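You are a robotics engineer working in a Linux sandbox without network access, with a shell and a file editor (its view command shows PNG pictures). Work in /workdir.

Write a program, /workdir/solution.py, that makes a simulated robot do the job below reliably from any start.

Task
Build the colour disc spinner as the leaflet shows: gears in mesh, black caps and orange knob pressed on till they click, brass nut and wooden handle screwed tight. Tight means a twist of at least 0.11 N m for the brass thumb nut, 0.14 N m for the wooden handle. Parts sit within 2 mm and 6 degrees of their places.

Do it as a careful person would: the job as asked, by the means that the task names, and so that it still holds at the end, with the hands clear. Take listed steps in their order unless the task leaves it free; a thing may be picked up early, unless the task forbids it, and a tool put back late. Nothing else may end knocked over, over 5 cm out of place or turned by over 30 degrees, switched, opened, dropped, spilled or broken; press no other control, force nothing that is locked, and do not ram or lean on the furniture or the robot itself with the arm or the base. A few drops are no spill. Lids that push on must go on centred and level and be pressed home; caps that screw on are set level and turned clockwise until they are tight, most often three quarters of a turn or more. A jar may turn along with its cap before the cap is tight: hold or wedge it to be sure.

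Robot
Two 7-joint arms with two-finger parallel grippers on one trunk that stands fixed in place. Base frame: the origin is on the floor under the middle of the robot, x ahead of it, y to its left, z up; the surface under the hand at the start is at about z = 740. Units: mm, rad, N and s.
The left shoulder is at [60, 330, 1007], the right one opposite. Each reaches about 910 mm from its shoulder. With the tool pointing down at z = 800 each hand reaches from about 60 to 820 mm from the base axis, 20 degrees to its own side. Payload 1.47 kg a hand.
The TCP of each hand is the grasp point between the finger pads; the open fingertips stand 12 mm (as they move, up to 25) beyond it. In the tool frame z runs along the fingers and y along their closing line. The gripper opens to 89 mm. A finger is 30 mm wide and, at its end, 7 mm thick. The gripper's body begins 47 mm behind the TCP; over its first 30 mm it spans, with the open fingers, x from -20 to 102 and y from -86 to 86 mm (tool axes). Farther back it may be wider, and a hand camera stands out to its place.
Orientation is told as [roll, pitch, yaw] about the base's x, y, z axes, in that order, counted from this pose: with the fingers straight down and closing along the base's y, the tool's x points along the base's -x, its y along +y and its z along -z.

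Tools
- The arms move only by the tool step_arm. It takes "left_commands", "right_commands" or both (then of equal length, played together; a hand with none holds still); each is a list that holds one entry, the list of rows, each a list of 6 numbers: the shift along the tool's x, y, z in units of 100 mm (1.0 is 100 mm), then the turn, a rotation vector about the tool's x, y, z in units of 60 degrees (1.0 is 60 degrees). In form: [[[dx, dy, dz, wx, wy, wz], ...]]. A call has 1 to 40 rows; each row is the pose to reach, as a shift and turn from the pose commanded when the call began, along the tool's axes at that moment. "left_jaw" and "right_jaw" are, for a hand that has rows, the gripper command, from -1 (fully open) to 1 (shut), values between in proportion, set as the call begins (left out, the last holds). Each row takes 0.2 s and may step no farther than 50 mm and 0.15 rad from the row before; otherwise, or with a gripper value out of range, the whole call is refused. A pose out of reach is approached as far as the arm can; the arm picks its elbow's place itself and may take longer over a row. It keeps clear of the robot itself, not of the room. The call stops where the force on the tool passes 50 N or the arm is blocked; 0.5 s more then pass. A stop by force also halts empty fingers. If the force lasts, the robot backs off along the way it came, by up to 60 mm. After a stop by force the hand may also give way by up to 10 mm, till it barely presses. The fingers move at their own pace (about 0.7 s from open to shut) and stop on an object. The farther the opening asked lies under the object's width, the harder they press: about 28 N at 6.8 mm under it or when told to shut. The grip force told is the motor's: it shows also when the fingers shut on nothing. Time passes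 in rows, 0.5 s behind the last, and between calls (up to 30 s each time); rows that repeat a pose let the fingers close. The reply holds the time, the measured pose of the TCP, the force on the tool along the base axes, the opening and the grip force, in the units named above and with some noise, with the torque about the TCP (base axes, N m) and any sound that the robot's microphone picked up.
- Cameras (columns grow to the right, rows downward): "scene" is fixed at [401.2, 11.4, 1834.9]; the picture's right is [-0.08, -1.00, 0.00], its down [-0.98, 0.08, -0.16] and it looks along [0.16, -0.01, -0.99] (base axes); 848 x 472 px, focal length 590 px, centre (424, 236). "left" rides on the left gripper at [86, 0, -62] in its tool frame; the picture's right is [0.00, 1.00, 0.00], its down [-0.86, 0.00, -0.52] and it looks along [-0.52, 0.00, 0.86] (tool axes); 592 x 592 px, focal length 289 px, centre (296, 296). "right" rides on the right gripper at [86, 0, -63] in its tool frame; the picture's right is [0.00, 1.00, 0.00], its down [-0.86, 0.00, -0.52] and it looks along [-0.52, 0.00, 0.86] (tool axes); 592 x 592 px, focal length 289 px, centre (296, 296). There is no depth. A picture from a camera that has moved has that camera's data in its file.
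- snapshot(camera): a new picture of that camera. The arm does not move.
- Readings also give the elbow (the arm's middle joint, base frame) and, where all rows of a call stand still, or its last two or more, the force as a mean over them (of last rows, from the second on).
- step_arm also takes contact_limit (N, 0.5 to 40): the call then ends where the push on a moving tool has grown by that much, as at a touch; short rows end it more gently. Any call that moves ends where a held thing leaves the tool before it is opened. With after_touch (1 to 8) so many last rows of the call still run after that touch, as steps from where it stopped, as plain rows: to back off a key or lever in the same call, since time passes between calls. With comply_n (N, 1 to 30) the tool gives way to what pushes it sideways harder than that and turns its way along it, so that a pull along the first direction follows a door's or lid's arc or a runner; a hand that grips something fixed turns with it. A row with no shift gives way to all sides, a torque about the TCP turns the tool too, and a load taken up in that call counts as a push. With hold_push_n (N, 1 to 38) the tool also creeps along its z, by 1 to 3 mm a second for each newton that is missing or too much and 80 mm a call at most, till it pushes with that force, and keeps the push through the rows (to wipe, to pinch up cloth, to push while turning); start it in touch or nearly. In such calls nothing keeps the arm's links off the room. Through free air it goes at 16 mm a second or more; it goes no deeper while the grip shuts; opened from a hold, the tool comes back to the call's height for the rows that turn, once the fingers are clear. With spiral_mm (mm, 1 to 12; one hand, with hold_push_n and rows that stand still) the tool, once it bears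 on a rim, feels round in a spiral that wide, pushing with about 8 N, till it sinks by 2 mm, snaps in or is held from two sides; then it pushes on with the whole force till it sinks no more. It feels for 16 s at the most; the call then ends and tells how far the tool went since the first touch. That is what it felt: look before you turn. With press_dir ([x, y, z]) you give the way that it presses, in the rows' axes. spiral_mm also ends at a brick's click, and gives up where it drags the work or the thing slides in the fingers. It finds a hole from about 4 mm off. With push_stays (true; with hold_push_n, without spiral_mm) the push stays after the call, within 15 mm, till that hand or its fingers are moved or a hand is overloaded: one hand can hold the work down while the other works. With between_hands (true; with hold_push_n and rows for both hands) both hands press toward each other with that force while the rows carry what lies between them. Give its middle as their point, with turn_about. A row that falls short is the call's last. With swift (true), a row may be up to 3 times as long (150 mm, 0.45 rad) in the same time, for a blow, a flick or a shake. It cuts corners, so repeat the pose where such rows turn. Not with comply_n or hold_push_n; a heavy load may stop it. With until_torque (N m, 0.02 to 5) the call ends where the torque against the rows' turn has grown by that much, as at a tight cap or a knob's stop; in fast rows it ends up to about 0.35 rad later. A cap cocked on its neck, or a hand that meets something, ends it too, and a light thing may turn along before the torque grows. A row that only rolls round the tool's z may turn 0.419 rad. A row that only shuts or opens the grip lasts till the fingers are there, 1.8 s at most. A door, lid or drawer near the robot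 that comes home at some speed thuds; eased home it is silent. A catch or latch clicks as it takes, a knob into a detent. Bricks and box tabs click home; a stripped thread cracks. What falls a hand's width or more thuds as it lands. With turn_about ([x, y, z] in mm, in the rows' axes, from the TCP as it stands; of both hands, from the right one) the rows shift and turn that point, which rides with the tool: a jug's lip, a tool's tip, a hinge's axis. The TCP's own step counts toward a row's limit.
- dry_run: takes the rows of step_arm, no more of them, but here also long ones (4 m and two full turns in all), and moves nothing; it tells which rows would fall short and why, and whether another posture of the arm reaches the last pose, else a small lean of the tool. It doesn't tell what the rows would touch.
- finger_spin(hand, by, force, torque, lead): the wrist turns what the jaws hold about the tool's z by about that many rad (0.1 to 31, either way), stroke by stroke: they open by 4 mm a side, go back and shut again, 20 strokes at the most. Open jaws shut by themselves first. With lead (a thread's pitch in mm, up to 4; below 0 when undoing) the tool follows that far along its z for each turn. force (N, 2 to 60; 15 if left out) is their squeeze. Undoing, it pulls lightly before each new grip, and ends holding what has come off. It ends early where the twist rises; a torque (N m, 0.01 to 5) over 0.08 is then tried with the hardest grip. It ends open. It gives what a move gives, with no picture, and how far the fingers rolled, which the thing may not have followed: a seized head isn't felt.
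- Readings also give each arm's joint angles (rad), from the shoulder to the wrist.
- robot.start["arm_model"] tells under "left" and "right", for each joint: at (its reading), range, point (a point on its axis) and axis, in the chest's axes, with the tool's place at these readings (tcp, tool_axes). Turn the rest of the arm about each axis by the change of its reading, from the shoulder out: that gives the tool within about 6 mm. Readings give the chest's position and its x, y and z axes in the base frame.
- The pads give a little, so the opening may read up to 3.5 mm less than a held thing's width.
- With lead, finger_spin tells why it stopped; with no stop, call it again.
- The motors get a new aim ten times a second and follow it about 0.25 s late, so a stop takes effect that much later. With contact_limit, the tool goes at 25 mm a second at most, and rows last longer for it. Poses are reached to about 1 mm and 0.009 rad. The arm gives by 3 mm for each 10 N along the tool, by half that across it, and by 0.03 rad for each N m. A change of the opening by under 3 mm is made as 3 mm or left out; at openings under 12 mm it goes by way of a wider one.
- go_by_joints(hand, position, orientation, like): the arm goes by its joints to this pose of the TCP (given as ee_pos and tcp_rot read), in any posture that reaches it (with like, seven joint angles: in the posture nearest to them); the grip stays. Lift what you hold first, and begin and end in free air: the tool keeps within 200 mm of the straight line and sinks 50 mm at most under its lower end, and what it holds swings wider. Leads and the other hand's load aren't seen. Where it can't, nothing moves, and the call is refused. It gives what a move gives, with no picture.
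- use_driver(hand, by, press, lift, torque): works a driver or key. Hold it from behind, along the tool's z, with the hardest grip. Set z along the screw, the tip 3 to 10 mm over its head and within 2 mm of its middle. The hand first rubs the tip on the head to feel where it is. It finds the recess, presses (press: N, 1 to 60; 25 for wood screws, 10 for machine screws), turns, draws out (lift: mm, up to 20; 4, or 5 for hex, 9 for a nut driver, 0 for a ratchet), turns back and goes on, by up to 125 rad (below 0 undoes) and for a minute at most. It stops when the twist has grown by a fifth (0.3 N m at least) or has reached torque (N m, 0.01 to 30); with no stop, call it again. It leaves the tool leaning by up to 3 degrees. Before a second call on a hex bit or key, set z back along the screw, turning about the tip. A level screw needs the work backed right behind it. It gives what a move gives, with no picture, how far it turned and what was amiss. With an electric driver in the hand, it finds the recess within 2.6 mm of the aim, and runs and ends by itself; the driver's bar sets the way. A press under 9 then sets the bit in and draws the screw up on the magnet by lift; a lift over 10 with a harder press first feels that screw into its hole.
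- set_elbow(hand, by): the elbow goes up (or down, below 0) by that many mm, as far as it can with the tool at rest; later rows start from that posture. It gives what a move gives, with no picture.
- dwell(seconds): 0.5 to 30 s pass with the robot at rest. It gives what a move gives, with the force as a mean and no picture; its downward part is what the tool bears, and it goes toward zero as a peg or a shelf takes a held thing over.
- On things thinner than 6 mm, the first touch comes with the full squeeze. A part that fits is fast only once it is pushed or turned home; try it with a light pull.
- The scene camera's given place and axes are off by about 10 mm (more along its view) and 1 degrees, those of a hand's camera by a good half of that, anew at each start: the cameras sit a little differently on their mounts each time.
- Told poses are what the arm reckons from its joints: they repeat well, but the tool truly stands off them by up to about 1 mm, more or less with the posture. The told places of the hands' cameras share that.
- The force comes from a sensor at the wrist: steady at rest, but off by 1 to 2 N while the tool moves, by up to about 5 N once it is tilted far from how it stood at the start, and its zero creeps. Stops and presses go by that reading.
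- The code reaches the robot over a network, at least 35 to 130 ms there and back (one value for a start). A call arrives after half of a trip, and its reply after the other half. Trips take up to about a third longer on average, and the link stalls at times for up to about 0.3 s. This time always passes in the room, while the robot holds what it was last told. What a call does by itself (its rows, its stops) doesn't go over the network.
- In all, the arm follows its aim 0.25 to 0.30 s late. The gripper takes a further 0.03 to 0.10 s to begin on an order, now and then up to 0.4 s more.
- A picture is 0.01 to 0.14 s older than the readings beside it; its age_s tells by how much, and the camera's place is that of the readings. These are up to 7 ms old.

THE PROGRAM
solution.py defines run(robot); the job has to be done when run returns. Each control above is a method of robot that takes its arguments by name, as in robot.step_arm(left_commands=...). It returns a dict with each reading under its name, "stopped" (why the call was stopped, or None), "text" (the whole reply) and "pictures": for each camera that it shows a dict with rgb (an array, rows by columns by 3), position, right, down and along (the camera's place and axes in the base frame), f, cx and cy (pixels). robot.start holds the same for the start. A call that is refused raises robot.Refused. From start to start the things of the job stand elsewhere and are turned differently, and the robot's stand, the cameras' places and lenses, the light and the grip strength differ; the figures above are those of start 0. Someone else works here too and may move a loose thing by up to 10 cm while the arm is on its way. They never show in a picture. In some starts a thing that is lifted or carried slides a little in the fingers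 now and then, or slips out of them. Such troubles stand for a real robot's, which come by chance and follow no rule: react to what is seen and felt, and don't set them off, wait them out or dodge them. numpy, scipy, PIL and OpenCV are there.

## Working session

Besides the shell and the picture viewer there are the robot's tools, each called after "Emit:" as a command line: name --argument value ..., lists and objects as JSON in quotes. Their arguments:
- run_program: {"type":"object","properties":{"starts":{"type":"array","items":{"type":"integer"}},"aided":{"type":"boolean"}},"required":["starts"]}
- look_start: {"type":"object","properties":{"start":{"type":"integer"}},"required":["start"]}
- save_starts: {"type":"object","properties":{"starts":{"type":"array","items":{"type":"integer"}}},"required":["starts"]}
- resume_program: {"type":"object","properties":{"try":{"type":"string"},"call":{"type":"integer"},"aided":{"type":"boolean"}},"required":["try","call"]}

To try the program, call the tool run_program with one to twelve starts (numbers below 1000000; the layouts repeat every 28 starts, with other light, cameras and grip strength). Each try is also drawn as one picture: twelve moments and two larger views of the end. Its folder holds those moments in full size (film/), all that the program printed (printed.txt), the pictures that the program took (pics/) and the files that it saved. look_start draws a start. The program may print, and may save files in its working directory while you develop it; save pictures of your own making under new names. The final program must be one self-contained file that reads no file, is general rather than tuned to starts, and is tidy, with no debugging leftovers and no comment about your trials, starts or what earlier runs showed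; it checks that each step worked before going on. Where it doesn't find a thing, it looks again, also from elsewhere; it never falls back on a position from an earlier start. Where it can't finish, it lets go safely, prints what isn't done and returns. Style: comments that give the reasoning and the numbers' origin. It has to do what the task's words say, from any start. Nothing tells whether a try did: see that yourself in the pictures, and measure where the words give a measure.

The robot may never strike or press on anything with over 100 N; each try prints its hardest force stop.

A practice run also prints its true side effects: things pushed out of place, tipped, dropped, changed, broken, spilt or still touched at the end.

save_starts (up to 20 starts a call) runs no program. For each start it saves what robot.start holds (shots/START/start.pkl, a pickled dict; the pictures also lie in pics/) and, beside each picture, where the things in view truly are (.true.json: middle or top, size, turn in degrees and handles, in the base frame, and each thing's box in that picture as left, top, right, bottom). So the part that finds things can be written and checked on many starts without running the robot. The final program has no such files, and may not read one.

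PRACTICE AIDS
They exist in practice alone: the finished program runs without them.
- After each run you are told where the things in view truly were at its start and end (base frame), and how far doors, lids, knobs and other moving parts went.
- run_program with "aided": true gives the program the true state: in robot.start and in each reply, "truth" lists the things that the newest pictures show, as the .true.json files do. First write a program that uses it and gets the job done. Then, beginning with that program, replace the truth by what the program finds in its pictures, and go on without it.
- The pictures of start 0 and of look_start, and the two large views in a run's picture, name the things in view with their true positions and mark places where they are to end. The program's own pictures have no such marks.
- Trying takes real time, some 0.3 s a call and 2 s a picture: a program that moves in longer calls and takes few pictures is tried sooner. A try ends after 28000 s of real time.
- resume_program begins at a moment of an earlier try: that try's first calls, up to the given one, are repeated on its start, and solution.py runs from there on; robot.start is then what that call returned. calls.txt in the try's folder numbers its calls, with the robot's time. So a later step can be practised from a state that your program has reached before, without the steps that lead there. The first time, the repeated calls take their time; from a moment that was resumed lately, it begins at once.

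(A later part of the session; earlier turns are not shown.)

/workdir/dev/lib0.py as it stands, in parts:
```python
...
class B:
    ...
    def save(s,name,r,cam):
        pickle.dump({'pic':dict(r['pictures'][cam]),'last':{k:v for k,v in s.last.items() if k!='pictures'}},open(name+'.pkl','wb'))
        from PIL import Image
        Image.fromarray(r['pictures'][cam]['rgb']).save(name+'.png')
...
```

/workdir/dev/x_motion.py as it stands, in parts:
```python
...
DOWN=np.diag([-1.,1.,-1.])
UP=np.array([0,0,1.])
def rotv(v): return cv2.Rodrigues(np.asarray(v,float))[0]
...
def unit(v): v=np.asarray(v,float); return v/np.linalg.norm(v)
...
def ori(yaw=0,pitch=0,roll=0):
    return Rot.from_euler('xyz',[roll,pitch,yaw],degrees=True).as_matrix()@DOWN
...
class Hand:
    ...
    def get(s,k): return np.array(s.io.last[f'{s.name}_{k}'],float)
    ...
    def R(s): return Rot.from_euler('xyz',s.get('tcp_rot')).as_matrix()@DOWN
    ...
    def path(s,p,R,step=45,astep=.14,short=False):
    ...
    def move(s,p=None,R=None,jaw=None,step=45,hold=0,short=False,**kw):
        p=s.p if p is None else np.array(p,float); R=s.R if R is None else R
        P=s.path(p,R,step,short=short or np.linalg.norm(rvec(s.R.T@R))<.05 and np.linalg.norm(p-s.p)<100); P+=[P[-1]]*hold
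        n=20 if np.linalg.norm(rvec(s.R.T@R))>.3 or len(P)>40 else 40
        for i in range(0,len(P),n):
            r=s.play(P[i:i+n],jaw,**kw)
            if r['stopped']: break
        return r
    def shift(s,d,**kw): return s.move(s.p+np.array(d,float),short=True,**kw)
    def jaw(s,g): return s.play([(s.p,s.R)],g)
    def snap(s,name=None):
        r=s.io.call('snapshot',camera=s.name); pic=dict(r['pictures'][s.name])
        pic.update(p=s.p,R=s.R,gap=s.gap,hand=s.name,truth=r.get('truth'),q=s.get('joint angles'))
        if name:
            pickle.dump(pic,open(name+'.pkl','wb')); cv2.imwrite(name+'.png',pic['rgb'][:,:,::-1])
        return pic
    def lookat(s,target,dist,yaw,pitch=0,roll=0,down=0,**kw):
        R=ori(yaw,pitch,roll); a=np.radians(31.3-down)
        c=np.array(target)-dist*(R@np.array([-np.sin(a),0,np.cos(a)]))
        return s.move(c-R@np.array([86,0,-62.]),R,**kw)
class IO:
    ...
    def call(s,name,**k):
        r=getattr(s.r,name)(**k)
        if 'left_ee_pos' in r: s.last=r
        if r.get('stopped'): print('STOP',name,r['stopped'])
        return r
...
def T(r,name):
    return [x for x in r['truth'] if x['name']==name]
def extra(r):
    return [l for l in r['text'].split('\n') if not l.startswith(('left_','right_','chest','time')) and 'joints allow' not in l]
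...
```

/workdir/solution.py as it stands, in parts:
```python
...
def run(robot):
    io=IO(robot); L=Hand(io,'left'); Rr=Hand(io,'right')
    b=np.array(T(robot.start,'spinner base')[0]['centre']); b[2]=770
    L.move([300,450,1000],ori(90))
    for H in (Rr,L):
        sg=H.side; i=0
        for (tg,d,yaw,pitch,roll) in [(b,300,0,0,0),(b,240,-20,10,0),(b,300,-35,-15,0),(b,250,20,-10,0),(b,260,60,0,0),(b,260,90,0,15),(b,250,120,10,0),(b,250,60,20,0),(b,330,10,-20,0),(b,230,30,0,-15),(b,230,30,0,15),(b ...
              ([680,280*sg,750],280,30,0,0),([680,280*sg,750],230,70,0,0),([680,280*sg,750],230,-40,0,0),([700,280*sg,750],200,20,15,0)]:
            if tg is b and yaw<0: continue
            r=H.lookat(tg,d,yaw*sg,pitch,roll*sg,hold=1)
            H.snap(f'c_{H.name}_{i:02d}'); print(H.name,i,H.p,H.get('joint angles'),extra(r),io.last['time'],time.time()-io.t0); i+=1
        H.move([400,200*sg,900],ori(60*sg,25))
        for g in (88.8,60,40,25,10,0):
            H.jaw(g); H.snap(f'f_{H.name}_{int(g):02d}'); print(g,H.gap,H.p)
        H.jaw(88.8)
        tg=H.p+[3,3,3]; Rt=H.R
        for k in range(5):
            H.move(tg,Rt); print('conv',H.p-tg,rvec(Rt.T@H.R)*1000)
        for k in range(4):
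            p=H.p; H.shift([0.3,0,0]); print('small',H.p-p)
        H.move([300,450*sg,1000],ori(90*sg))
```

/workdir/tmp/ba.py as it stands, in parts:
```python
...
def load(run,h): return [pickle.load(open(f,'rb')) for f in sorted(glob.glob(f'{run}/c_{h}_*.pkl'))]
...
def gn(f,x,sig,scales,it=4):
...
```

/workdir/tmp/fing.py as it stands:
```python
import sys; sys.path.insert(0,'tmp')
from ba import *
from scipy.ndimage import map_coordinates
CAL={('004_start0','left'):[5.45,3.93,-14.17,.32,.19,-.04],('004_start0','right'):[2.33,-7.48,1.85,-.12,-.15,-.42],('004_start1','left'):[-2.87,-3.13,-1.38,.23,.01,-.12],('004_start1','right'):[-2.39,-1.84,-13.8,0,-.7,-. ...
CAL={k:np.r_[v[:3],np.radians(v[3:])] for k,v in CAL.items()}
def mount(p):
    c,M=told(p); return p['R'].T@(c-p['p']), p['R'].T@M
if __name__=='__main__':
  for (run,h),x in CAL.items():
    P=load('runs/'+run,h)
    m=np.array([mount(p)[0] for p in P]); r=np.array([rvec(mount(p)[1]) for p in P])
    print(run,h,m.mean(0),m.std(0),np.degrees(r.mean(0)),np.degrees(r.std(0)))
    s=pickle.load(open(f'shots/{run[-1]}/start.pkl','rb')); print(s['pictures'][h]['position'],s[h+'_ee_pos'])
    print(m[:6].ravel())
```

View /workdir/tmp/s.png

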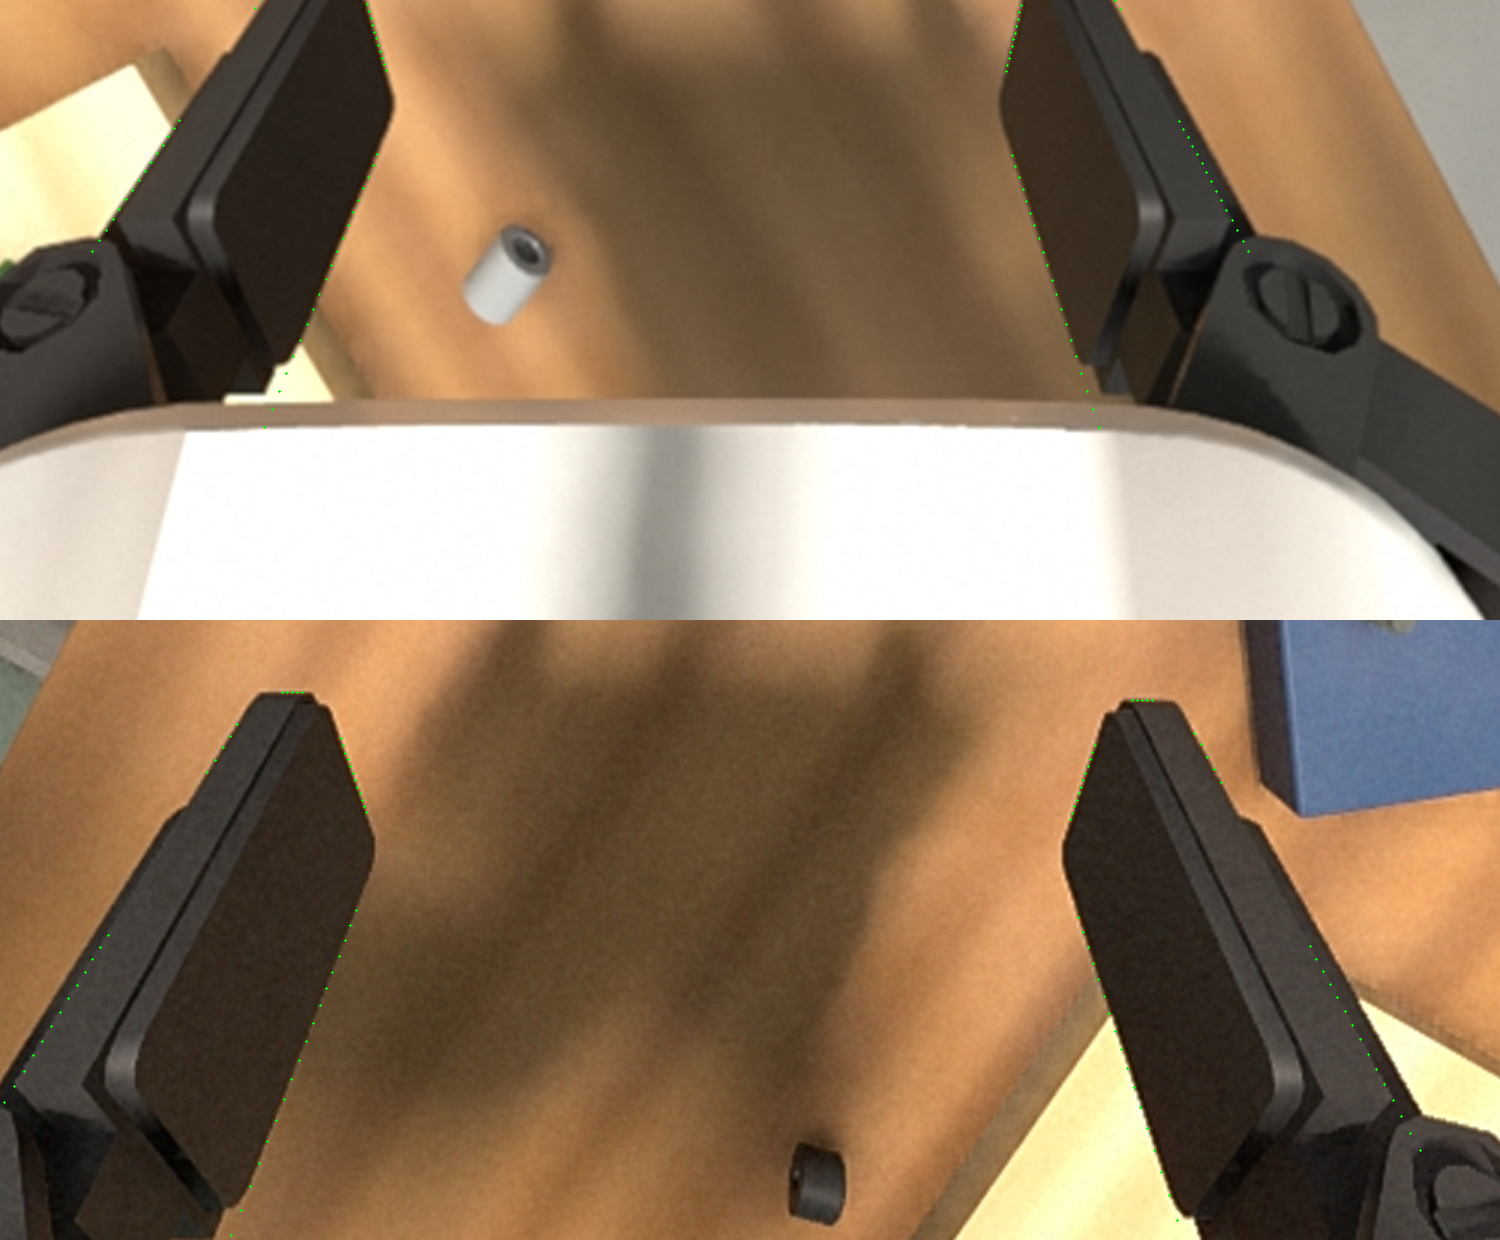

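```bash
cd /workdir; cat > tmp/fing3.py <<'E'
import sys; sys.path.insert(0,'tmp')
from fing import *
M0=np.array([[0,1,0],[-np.cos(np.radians(31.25)),0,-np.sin(np.radians(31.25))],[-np.sin(np.radians(31.25)),0,np.cos(np.radians(31.25))]]).T
C0=np.array([86,0,-62.5])
def proj(X,m):
    d=(X-C0-m[:3])@(M0@rotv(m[3:6])); return d[:,:2]/d[:,2:]*289.2+295.5
def tipz(g): return -30.67+np.sqrt(55**2-(g/2-8.8)**2)
def lines(g,gap,tip):
    P=[];Tn=[];O=[];I=[]
    for s in(1,-1):
        y=gap/2+g[0]
        for k,(a,b,o,n) in enumerate([([g[1],y,tip-30],[g[1],y,tip-7],[-1,-1,0],24),([-8,y,tip+g[2]],[8,y,tip+g[2]],[0,-1,1],16),([g[3],y+g[4],tip-13],[g[3],y+g[4],tip-6],[1,1,0],10),([14,y+3,tip+g[5]],[14,y+5.3,tip+g[5]],[1,0,1],6)]):
            if gap<50 and k in(2,): continue
            a=np.array(a)*[1,s,1];b=np.array(b)*[1,s,1]
            for t in np.linspace(0,1,n): P.append(a+(b-a)*t);Tn.append(unit(b-a));O.append(np.array(o)*[1,s,1]);I.append(k)
    return np.array(P),np.array(Tn),np.array(O,float),np.array(I)
def measure(G,P,Tn,O,m,reach):
    u=proj(P,m);t=proj(P+Tn*.1,m)-u;t/=np.linalg.norm(t,axis=1)[:,None];n=t[:,::-1]*[1,-1]
    n*=np.sign(((proj(P+O*.1,m)-u)*n).sum(1))[:,None]
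    s=np.arange(-reach-1.5,reach+1.51,.5);q=u[:,None]+n[:,None]*s[None,:,None]
    v=map_coordinates(G,[q[...,1],q[...,0]],order=1,mode='nearest');d=v[:,2:]-v[:,:-2];k=d[:,2:-2].argmax(1)+2
    w=np.maximum(np.array([d[np.arange(len(d)),k+j] for j in range(-2,3)]).T-.5*d.max(1)[:,None],1e-6)
    return u+n*(s[1:-1][k]+(w*np.arange(-1,1.1,.5)).sum(1)/w.sum(1))[:,None],n,d.max(1)
D=[]
xf=pickle.load(open('tmp/fingfit.pkl','rb'))
for i,((run,h),x) in enumerate(CAL.items()):
    D.append((xf[11+6*i:17+6*i],[pickle.load(open(f'runs/{run}/f_{h}_{g}.pkl','rb')) for g in('88','60','40','25','10')]))
gray=lambda p:cv2.GaussianBlur(cv2.cvtColor(p['rgb'],cv2.COLOR_RGB2GRAY).astype('f4'),(0,0),.8)
x0=np.r_[0,-15,0,16,7,.6,np.zeros(5),np.concatenate([d[0] for d in D]),np.zeros(4)]
sig=np.r_[1,3,1,1e-3,2,3,[1e-3]*5,np.tile([1.,.5,1.,.001,.001,.001],4),[.3]*4]
x=x0.copy()
for reach in(3,2,2):
    obs=[]
    for i,(m,ps) in enumerate(D):
        for j,p in enumerate(ps):
            obs.append((i,j,p['gap'],*measure(gray(p),*lines(x,p['gap'],tipz(p['gap']))[:3],x[11+6*i:17+6*i],reach)))
    def f(d):
        y=x0+d
        return np.concatenate([((proj(lines(y,gap,tipz(gap))[0],y[11+6*i:17+6*i])-u)*n).sum(1)+y[35+i] for i,j,gap,u,n,s in obs])
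    d,sd=gn(f,x-x0,sig,(.4,),2);x=x0+d
    print(np.median(abs(f(d))),x[:11],x[35:])
for sel in([0],[0,3],[0,1,3],[0,1,2,3,4]):
  print(sel)
  for i,(m,ps) in enumerate(D):
    m0=x[11+6*i:17+6*i];y=np.r_[m0,0]
    for reach in(2,2):
        obs=[(lines(x,ps[j]['gap'],tipz(ps[j]['gap']))[0],*measure(gray(ps[j]),*lines(x,ps[j]['gap'],tipz(ps[j]['gap']))[:3],y,reach)) for j in sel]
        f=lambda y:np.concatenate([((proj(P,y)-u)*n).sum(1)+y[6] for P,u,n,s in obs])
        y,sd=gn(f,y,np.r_[10,10,10,.01,.01,.01,.15],(.4,),4)
    print(y[:3]-m0[:3],np.degrees(y[3:6]-m0[3:]),y[6:],np.degrees(sd[3:6]),np.median(abs(f(y))).round(2),m0[:3],np.degrees(m0[3:]))
E
timeout 300 python3 tmp/fing3.py
```

```text
0.12091569094741925 [  0.03 -15.    -0.06  16.     6.6    0.44   0.     0.     0.     0.     0.  ] [-0.06  0.03  0.03  0.02]
0.1338338723145588 [  0.03 -14.92  -0.05  16.     6.62   0.51   0.     0.     0.     0.     0.  ] [-0.07  0.03  0.04  0.02]
0.13258798763434776 [  0.04 -14.92  -0.05  16.     6.61   0.51   0.     0.     0.     0.     0.  ] [-0.08  0.03  0.05  0.03]
[0]
[0.34 0.05 0.5 ] [-0.29 -0.02  0.02] [-0.1] [0.46 0.34 0.12] 0.07 [  3.23   5.56 -14.01] [ 0.39  0.18 -0.1 ]
[-0.25  0.32 -0.3 ] [ 0.2  -0.13  0.07] [-0.] [0.43 0.3  0.14] 0.07 [5.58 2.36 5.74] [-0.09 -0.12 -0.47]
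[0.21 0.26 0.29] [-0.2  -0.11  0.04] [-0.01] [0.44 0.32 0.13] 0.06 [ 3.28 -2.57  0.16] [ 0.35  0.02 -0.08]
[ 0.16 -0.33  0.27] [-0.14  0.14 -0.  ] [-0.02] [0.46 0.34 0.13] 0.07 [  8.04  -2.56 -11.28] [ 0.18 -0.69 -0.22]
[0, 3]
[0.32 0.12 0.41] [-0.25 -0.05  0.05] [-0.15] [0.36 0.3  0.11] 0.07 [  3.23   5.56 -14.01] [ 0.39  0.18 -0.1 ]
[-0.21  0.23 -0.25] [ 0.16 -0.09  0.06] [-0.04] [0.34 0.25 0.11] 0.1 [5.58 2.36 5.74] [-0.09 -0.12 -0.47]
[0.19 0.17 0.26] [-0.18 -0.08  0.02] [-0.06] [0.35 0.25 0.11] 0.1 [ 3.28 -2.57  0.16] [ 0.35  0.02 -0.08]
[ 0.32 -0.25  0.43] [-0.26  0.1  -0.  ] [-0.08] [0.38 0.3  0.11] 0.11 [  8.04  -2.56 -11.28] [ 0.18 -0.69 -0.22]
[0, 1, 3]
[ 0.27 -0.11  0.26] [-0.18  0.04  0.  ] [-0.12] [0.33 0.24 0.09] 0.09 [  3.23   5.56 -14.01] [ 0.39  0.18 -0.1 ]
[-0.24  0.33 -0.31] [ 0.2  -0.13  0.07] [0.02] [0.31 0.19 0.09] 0.12 [5.58 2.36 5.74] [-0.09 -0.12 -0.47]
[0.13 0.23 0.16] [-0.11 -0.1   0.02] [0.01] [0.32 0.21 0.09] 0.12 [ 3.28 -2.57  0.16] [ 0.35  0.02 -0.08]
[ 0.25 -0.08  0.29] [-0.19  0.04  0.02] [-0.01] [0.35 0.24 0.09] 0.14 [  8.04  -2.56 -11.28] [ 0.18 -0.69 -0.22]
[0, 1, 2, 3, 4]
[0.24 0.03 0.29] [-0.17 -0.01  0.02] [-0.07] [0.3  0.21 0.08] 0.1 [  3.23   5.56 -14.01] [ 0.39  0.18 -0.1 ]
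[-0.26  0.34 -0.34] [ 0.22 -0.14  0.07] [0.04] [0.29 0.18 0.08] 0.12 [5.58 2.36 5.74] [-0.09 -0.12 -0.47]
[0.11 0.3  0.12] [-0.09 -0.13  0.03] [0.04] [0.29 0.19 0.08] 0.13 [ 3.28 -2.57  0.16] [ 0.35  0.02 -0.08]
[0.19 0.01 0.23] [-0.14  0.01  0.03] [0.01] [0.32 0.22 0.08] 0.15 [  8.04  -2.56 -11.28] [ 0.18 -0.69 -0.22]
```

```bash
cd /workdir; cat > tmp/tri.py <<'E'
import sys; sys.path.insert(0,'tmp')
from fing import *
M0=np.array([[0,1,0],[-np.cos(np.radians(31.25)),0,-np.sin(np.radians(31.25))],[-np.sin(np.radians(31.25)),0,np.cos(np.radians(31.25))]]).T
C0=np.array([86,0,-62.5])
MT={('0','left'):[3.23,5.56,-14.01,.39,.18,-.1],('0','right'):[5.58,2.36,5.74,-.09,-.12,-.47],('1','left'):[3.28,-2.57,.16,.35,.02,-.08],('1','right'):[8.04,-2.56,-11.28,.18,-.69,-.22]}
def camof(p,st):
    m=np.array(MT[(st,p['hand'])]); return p['p']+p['R']@(C0+m[:3]), p['R']@M0@rotv(np.radians(m[3:]))
def ortho(p,st,o,ex,ey,w,h,s,grid=10):
    c,M=camof(p,st)
    X=np.array(o)+(np.arange(int(w*s))[None,:,None]/s)*ex+(np.arange(int(h*s))[::-1,None,None]/s)*ey
    d=(X-c)@M;u=(d[...,:2]/d[...,2:]*289.2+295.5).astype('f4')
    im=cv2.remap(p['rgb'][:,:,::-1].copy(),u[...,0],u[...,1],cv2.INTER_CUBIC)
    im=(255*(im/255.)**.7).astype('u1')
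    for a in range(0,int(w),grid):
        for b in range(0,int(h),grid):
            cv2.circle(im,(int(a*s),int(h*s)-1-int(b*s)),1,(0,255,0) if a%50 and b%50 else (0,0,255),-1)
    return im
if __name__=='__main__':
    p=pickle.load(open('runs/003_start0/base1.pkl','rb'));q=dict(p['pic']);q.update(p=np.array(p['last']['right_ee_pos']),R=Rot.from_euler('xyz',p['last']['right_tcp_rot']).as_matrix()@DOWN,hand='right')
    ex=np.array([np.cos(np.radians(40)),np.sin(np.radians(40)),0]);ey=np.cross(UP,ex);b=np.array([651,-46,0.])
    a=ortho(q,'0',b-150*ex+UP*750,ex,UP,300,110,6)
    P=load('runs/004_start0','right')
    c=ortho(P[0],'0',b-150*ex-70*ey+UP*760,ex,ey,300,140,6)
    cv2.imwrite('tmp/s.png',np.vstack([a,c]))
E
timeout 100 python3 tmp/tri.py
```

```text
(no output)
```

View /workdir/tmp/s.png

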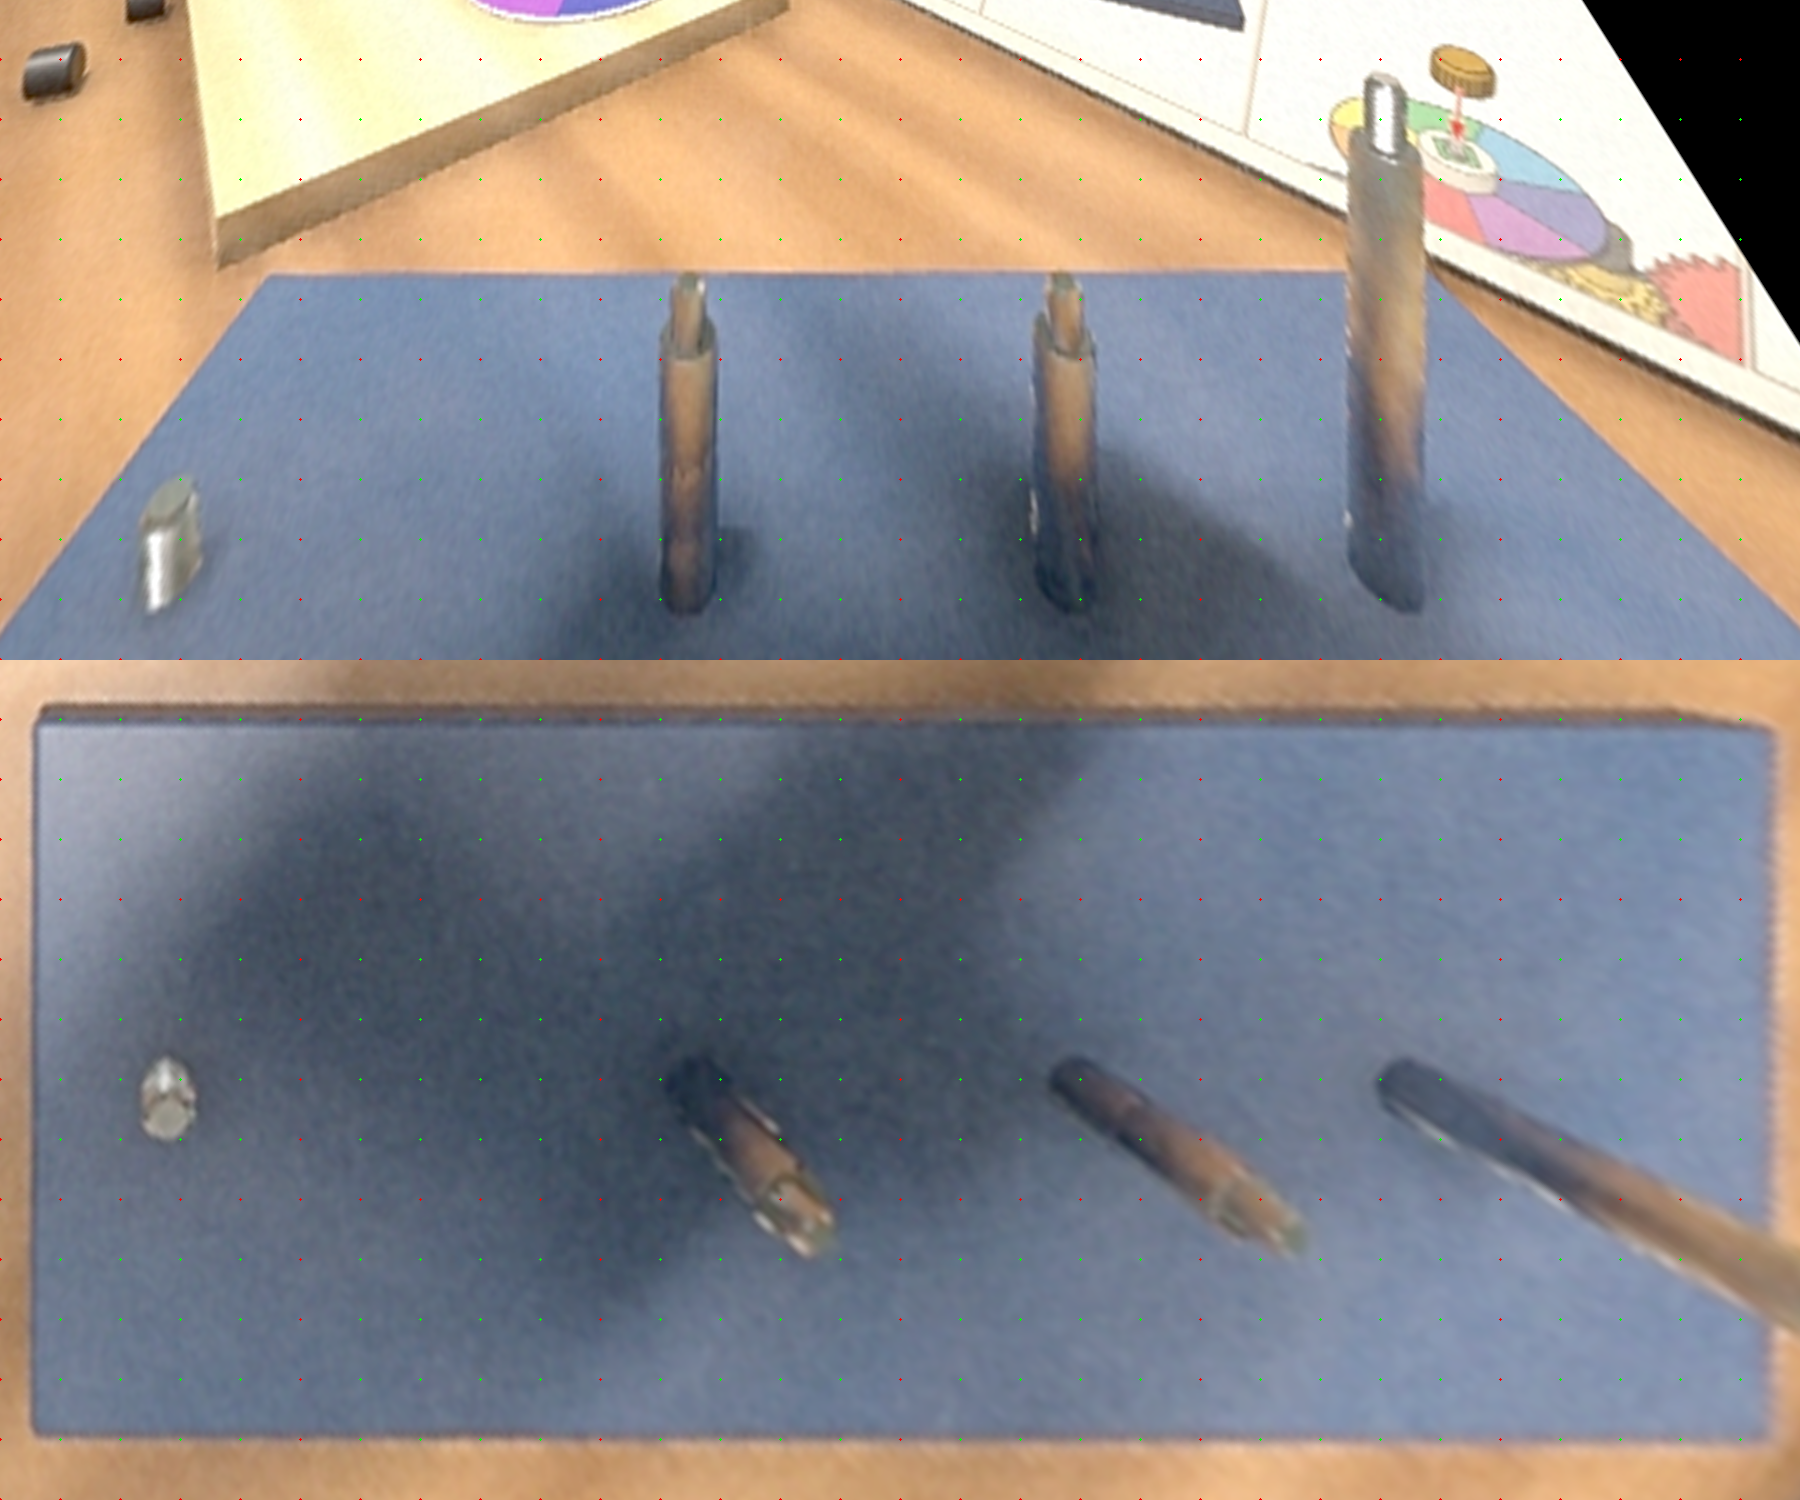

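```bash
cd /workdir; cat >> dev/x_motion.py <<'E'
def tipz(g): return -29.9+np.sqrt(55**2-(g/2-8.8)**2)
def rep(io,H,tag,r=None):
    r=r or io.last
    print(f"{tag}: t={io.last['time']} p={H.p} rot={np.degrees(H.get('tcp_rot'))} gap={H.gap} F={H.F} T={H.get('ft_torque')} j7={H.get('joint angles')[6]} {r.get('stopped')} {extra(r)}",flush=True)
def truth(io,name,cam='scene'):
    r=io.call('snapshot',camera=cam); return [(t['centre'],t['yaw'],t['tilt'],t['foot_top_z']) for t in T(r,name)]
def dirv(deg): return np.array([np.cos(np.radians(deg)),np.sin(np.radians(deg)),0])
E
cat dev/x_motion.py > solution.py; cat >> solution.py <<'E'
def run(robot):
    io=IO(robot); L=Hand(io,'left'); R=Hand(io,'right')
    t=T(robot.start,'spinner base')[0]; b=np.array(t['centre']); ya=t['yaw']
    L.move([300,450,1000],ori(90))
    g=b-3.5*dirv(ya)
    R.move([g[0],g[1],900],ori(ya+90+180)); rep(io,R,'over')
    R.snap('over')
    R.move([g[0],g[1],775+tipz(72)],step=20); rep(io,R,'down')
    R.jaw(0); rep(io,R,'grip')
    R.shift([0,0,30],step=10,hold=3); rep(io,R,'lift'); R.snap('lift')
    print(truth(io,'spinner base'))
    R.move([370,g[1],R.p[2]],short=True,step=25); rep(io,R,'moved')
    R.move([370,-3.5,R.p[2]],ori(90+90+180),step=25,short=True); rep(io,R,'turned')
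    r=R.shift([0,0,-40],contact_limit=6); rep(io,R,'set',r)
    R.jaw(88.8); R.shift([0,0,120]); rep(io,R,'free')
    print(truth(io,'spinner base'))
    i=0
    for (tg,d,yaw,pitch) in [([370,-100,770],130,-100,-20),([370,-10,790],130,-90,-25),([370,70,810],140,-120,-25),([370,0,790],200,30,0),([370,0,790],200,180,0),([370,-30,790],200,-60,10)]:
        R.lookat(tg,d+40,yaw,pitch); R.snap(f'b{i}'); i+=1
        R.shift([0,0,50])
    R.move([450,-300,950],ori(-40))
    for nm in ('rainbow disc','brass thumb nut','wooden handle','orange crank knob','black axle cap'):
        c=np.array(T(robot.start,nm)[0]['centre'])
        for k,yaw in enumerate((-30,-80)):
            R.lookat(c,150,yaw,0); R.snap(f'{nm.split()[-1]}{k}')
    R.move([300,-450,1000],ori(-90))
    L.move([500,300,950],ori(40))
    S=io.call('snapshot',camera='scene')
    for nm in ('yellow double gear','green pinion','red crank gear','short white spacer'):
        c=np.array(T(S,nm)[0]['centre'])
        for k,yaw in enumerate((20,60)):
            L.lookat(c+[0,0,15],165,yaw,0); L.snap(f'{nm.split()[0]}{k}')
    L.move([300,450,1000],ori(90))
E
```

```text
(no output)
```

Emit:
run_program --starts '[0]' --aided true

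```text
start 0: the program ran to its end; ended at 102 s after 75 calls; force stops 0; side effects: none; picture: runs/005_start0/film.png
truly, at the start (base frame, mm): spinner base middle [651.0, -46.0, 793.0], turned 40.0 degrees; short white spacer middle [597.0, 342.0, 761.0], turned -60.0 degrees; short white spacer middle [568.0, 200.0, 745.0], turned 140.0 degrees; tall grey spacer middle [520.0, 277.0, 750.0], turned 112.0 degrees; yellow double gear middle [758.0, 203.0, 771.0], turned -66.0 degrees; green pinion middle [649.0, 213.0, 787.0], turned 38.0 degrees; red crank gear middle [705.0, 328.0, 767.0], turned -5.0 degrees; rainbow disc middle [720.0, -298.0, 763.0], turned -90.0 degrees; black axle cap middle [529.0, -362.0, 749.0], turned -76.0 degrees; black axle cap middle [556.0, -410.0, 749.0], turned -89.0 degrees; orange crank knob middle [734.0, -466.0, 748.0], turned 103.0 degrees; brass thumb nut middle [646.0, -437.0, 763.0], turned 16.0 degrees; wooden handle middle [751.0, -392.0, 769.0], turned 60.0 degrees; gear parts board middle [695.0, 270.0, 748.0], turned -93.0 degrees; disc parts board middle [680.0, -338.0, 748.0], turned -90.0 degrees
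truly, at the end (base frame, mm): spinner base middle [371.0, 0.0, 793.0], turned 90.0 degrees; short white spacer middle [597.0, 342.0, 761.0], turned -60.0 degrees; short white spacer middle [568.0, 200.0, 745.0], turned 140.0 degrees; tall grey spacer middle [520.0, 277.0, 750.0], turned 112.0 degrees; yellow double gear middle [758.0, 203.0, 771.0], turned -66.0 degrees; green pinion middle [649.0, 213.0, 787.0], turned 38.0 degrees; red crank gear middle [705.0, 328.0, 767.0], turned -5.0 degrees; rainbow disc middle [720.0, -298.0, 763.0], turned -90.0 degrees; black axle cap middle [529.0, -362.0, 749.0], turned -76.0 degrees; black axle cap middle [556.0, -410.0, 749.0], turned -89.0 degrees; orange crank knob middle [734.0, -466.0, 748.0], turned 103.0 degrees; brass thumb nut middle [646.0, -437.0, 763.0], turned 16.0 degrees; wooden handle middle [751.0, -392.0, 769.0], turned 60.0 degrees; blue cloth middle [661.0, -558.0, 766.0], its own corners [[783.0, -555.0, 745.0], [676.0, -595.0, 745.0], [540.0, -585.0, 764.0], [673.0, -565.0, 792.0]], 20% lying open
over: t=6.1 p=[648.9 -48.3 901.4] rot=[ -0.11   0.   -49.79] gap=88.8 F=[0.1 0.3 0.6] T=[-0.03  0.    0.01] j7=-2.142 None []
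down: t=8.0 p=[648.3 -48.3 791.9] rot=[  0.06   0.11 -50.13] gap=88.8 F=[0.1 0.  0.4] T=[0.   0.02 0.01] j7=-2.189 None []
grip: t=9.8 p=[648.1 -48.  791.8] rot=[  0.23   0.11 -50.19] gap=73.1 F=[-0.7 -0.9  0.2] T=[ 0.34 -0.38  0.12] j7=-2.189 None []
lift: t=11.6 p=[648.1 -48.  821.7] rot=[  0.11   0.11 -50.08] gap=73.1 F=[-0.1  0.2 -6.3] T=[-0.04  0.02  0.01] j7=-2.171 None []
[([651.0, -46.0, 823.0], 40.0, 0, [770.0, 876.0])]
moved: t=14.9 p=[370.1 -48.6 822.2] rot=[ -0.11  -0.06 -50.02] gap=73.1 F=[ 0.2 -0.5 -5.8] T=[0.02 0.03 0.  ] j7=-1.887 None []
turned: t=16.9 p=[370.4  -3.9 821.3] rot=[-0.11  0.11 -0.11] gap=73.1 F=[-0.1  0.  -6.3] T=[ 0.   -0.01  0.  ] j7=-2.62 None []
STOP step_arm stopped in row 1 (right hand): the force on the tool changed by as much as was asked; the commanded pose now lies on the row's line, as far along as the tool got
set: t=19.1 p=[370.5  -3.5 791.6] rot=[ 0.23  0.11 -0.11] gap=73.1 F=[-0.5 -0.4 -5.3] T=[ 0.08 -0.03  0.04] j7=-2.705 stopped in row 1 (right hand): the force on the tool changed by as much as was asked; the commanded pose now lies on the row's line, as far along as the tool got ["stopped in row 1 (right hand): the force on the tool changed by as much as was asked; the commanded pose now lies on the row's line, as far along as the tool got"]
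free: t=21.4 p=[369.3  -3.4 910.6] rot=[ 0.17 -0.17  0.  ] gap=88.8 F=[ 0.  -0.2  0.2] T=[0.02 0.02 0.  ] j7=-2.323 None []
[([371.0, 0.0, 793.0], 90.0, 0, [740.0, 846.0])]
```

```bash
cd /workdir; cat > tmp/crop.py <<'E'
import sys; sys.path.insert(0,'tmp')
from PIL import Image
import numpy as np
names=sys.argv[2:];run=sys.argv[1]
W=Image.new('RGB',(450*4,450*((len(names)+3)//4)))
for i,n in enumerate(names):
    n,*s=n.split(':');s=int(s[0]) if s else 75
    im=Image.open(f'{run}/{n}.png').rotate(180).crop((296-s,296-s,296+s,296+s)).resize((450,450),Image.BICUBIC)
    W.paste(Image.fromarray((255*(np.array(im)/255.)**.75).astype('u1')),((i%4)*450,(i//4)*450))
W.save('tmp/s.png')
E
python3 tmp/crop.py runs/005_start0 disc0:120 nut0:50 nut1:50 handle0:85 knob0:60 cap0:50 cap1:50 short0:50 yellow0:90 green0:80 red0:110 red1:110 b0:90 b1:110 b2:110 b4:220
```

```text
(no output)
```

View /workdir/tmp/s.png

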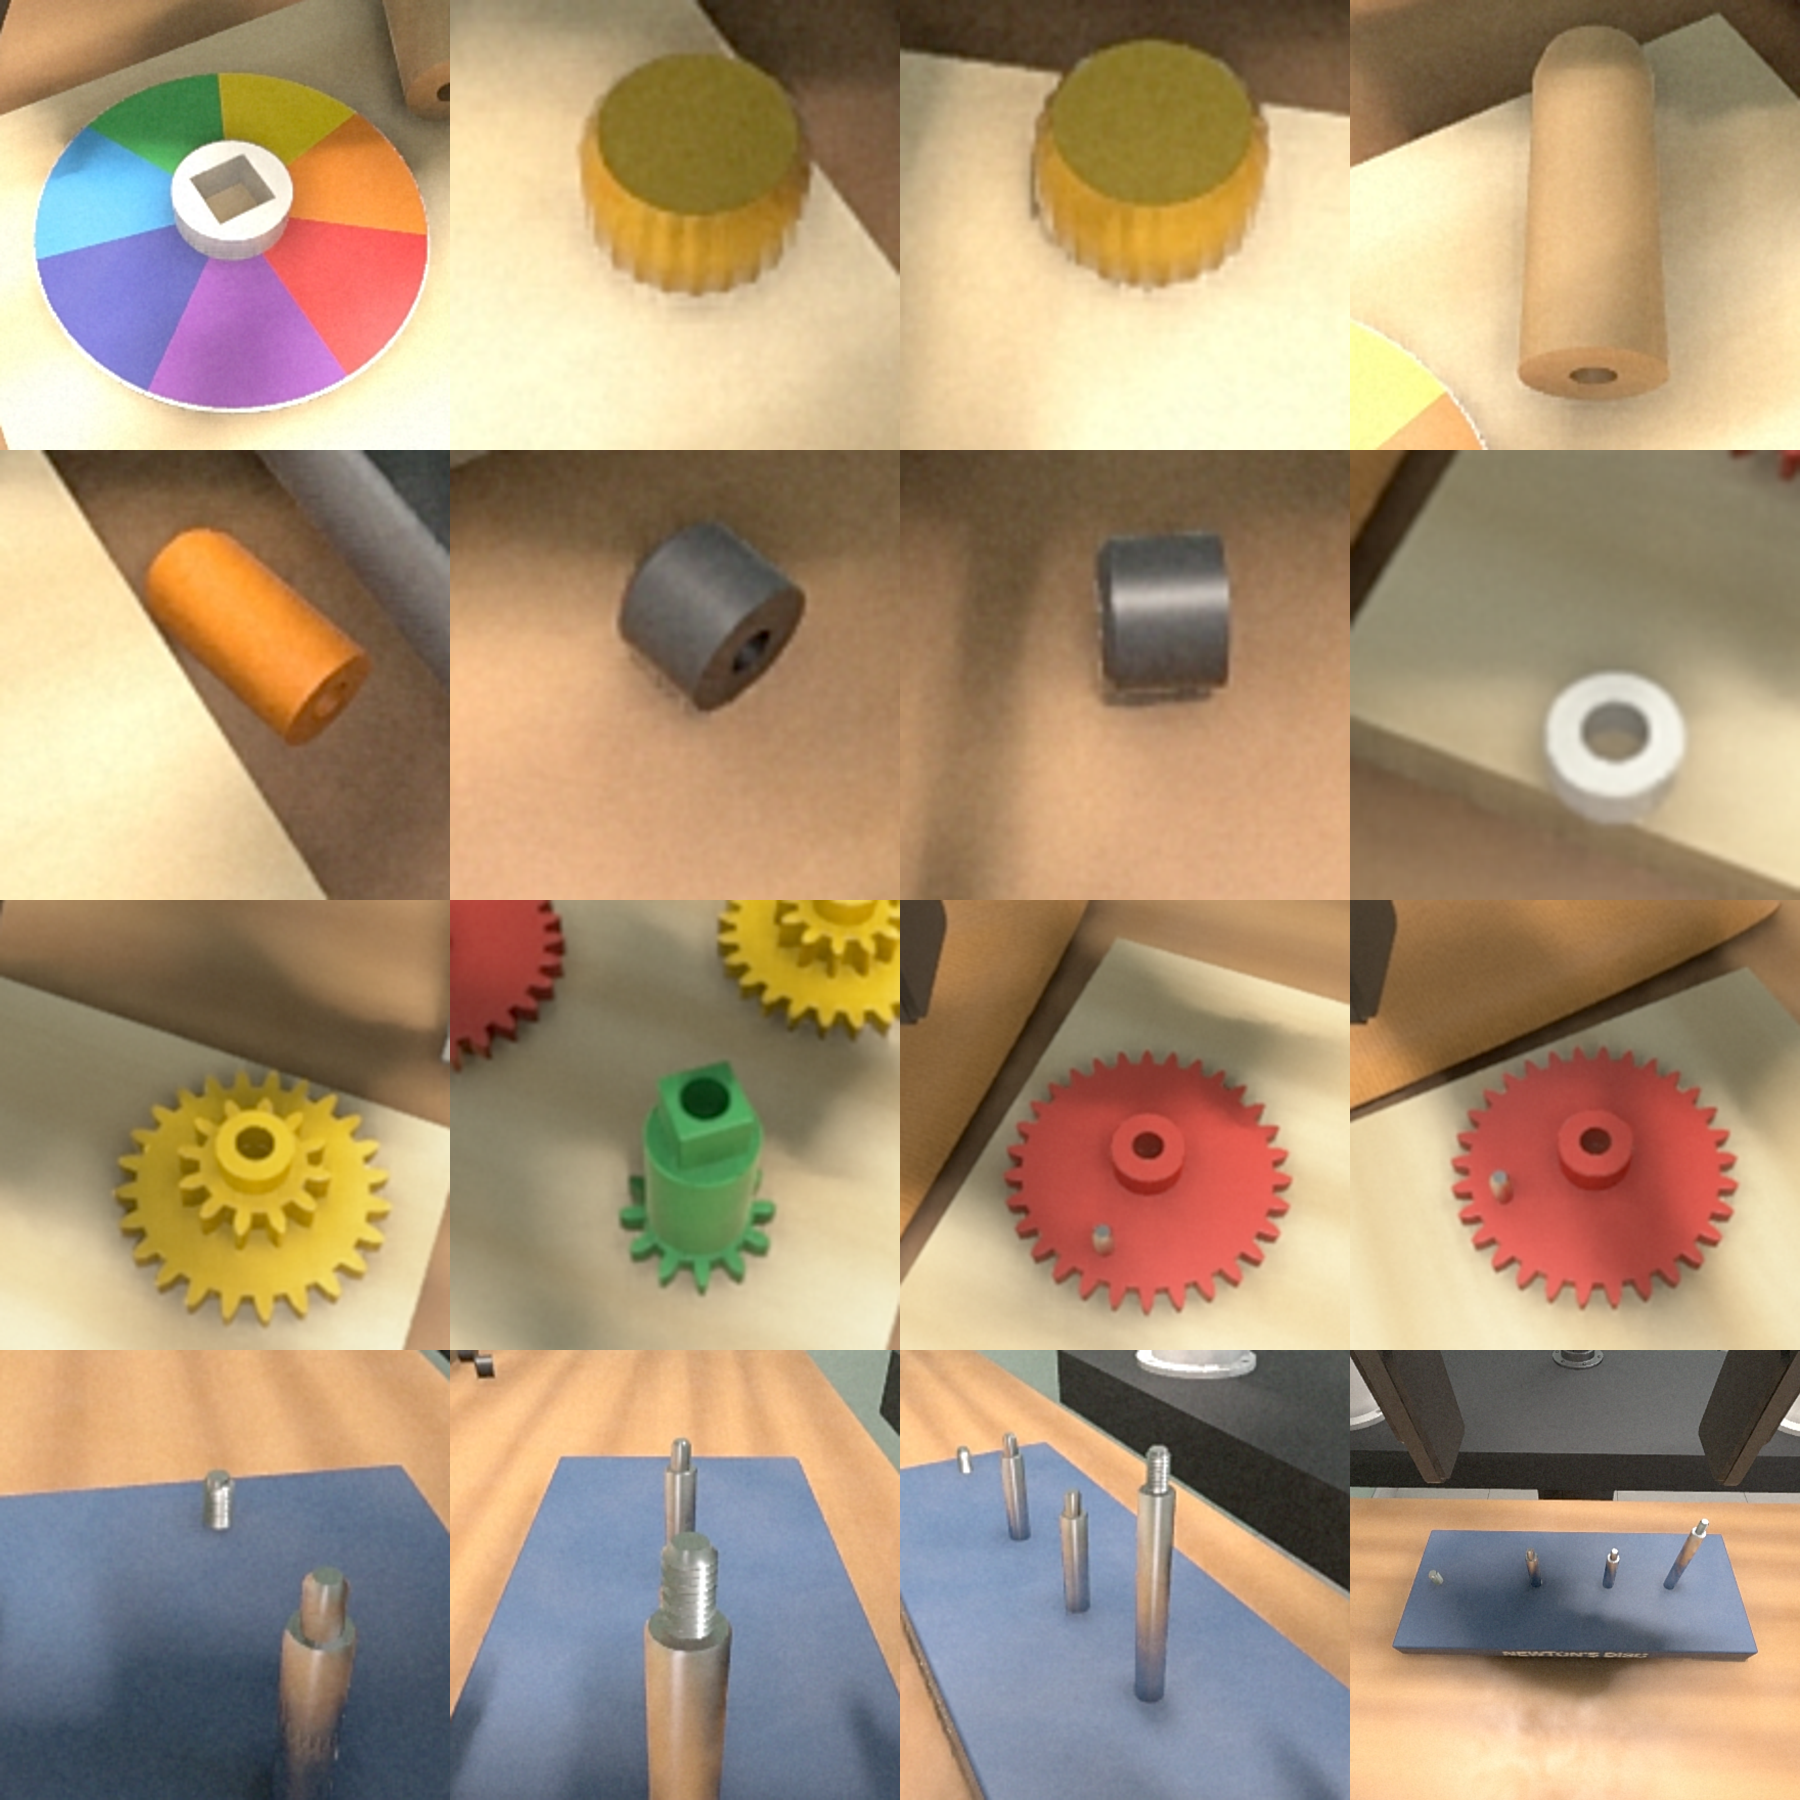

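```bash
cd /workdir; cat dev/x_motion.py > solution.py; cat >> solution.py <<'E'
def run(robot):
    io=IO(robot); L=Hand(io,'left'); R=Hand(io,'right')
    for H in (L,R):
        pic=dict(robot.start['pictures'][H.name]); pic.update(p=H.p,R=H.R,gap=H.gap,hand=H.name,truth=robot.start['truth'])
        pickle.dump(pic,open(f's_{H.name}_0.pkl','wb'))
    R.move([330,-450,1000],ori(-120))
    for H in (L,R):
        s=H.side
        H.move([400,300*s,1000],ori(150*s))
        for i,(x,y,yaw) in enumerate([(570,420,180),(730,400,180),(730,130,170),(570,110,160),(620,-40,150)]):
            Q=ori(yaw*s,22)
            r=H.move(np.array([x,y*s,1020])-Q@np.array([86,0,-62.]),Q)
            H.snap(f's_{H.name}_{i+1}'); 
            if extra(r): print(H.name,i,extra(r))
        H.move([330,450*s,1000],ori(150*s))
    print(time.time()-io.t0)
E
```

```text
(no output)
```

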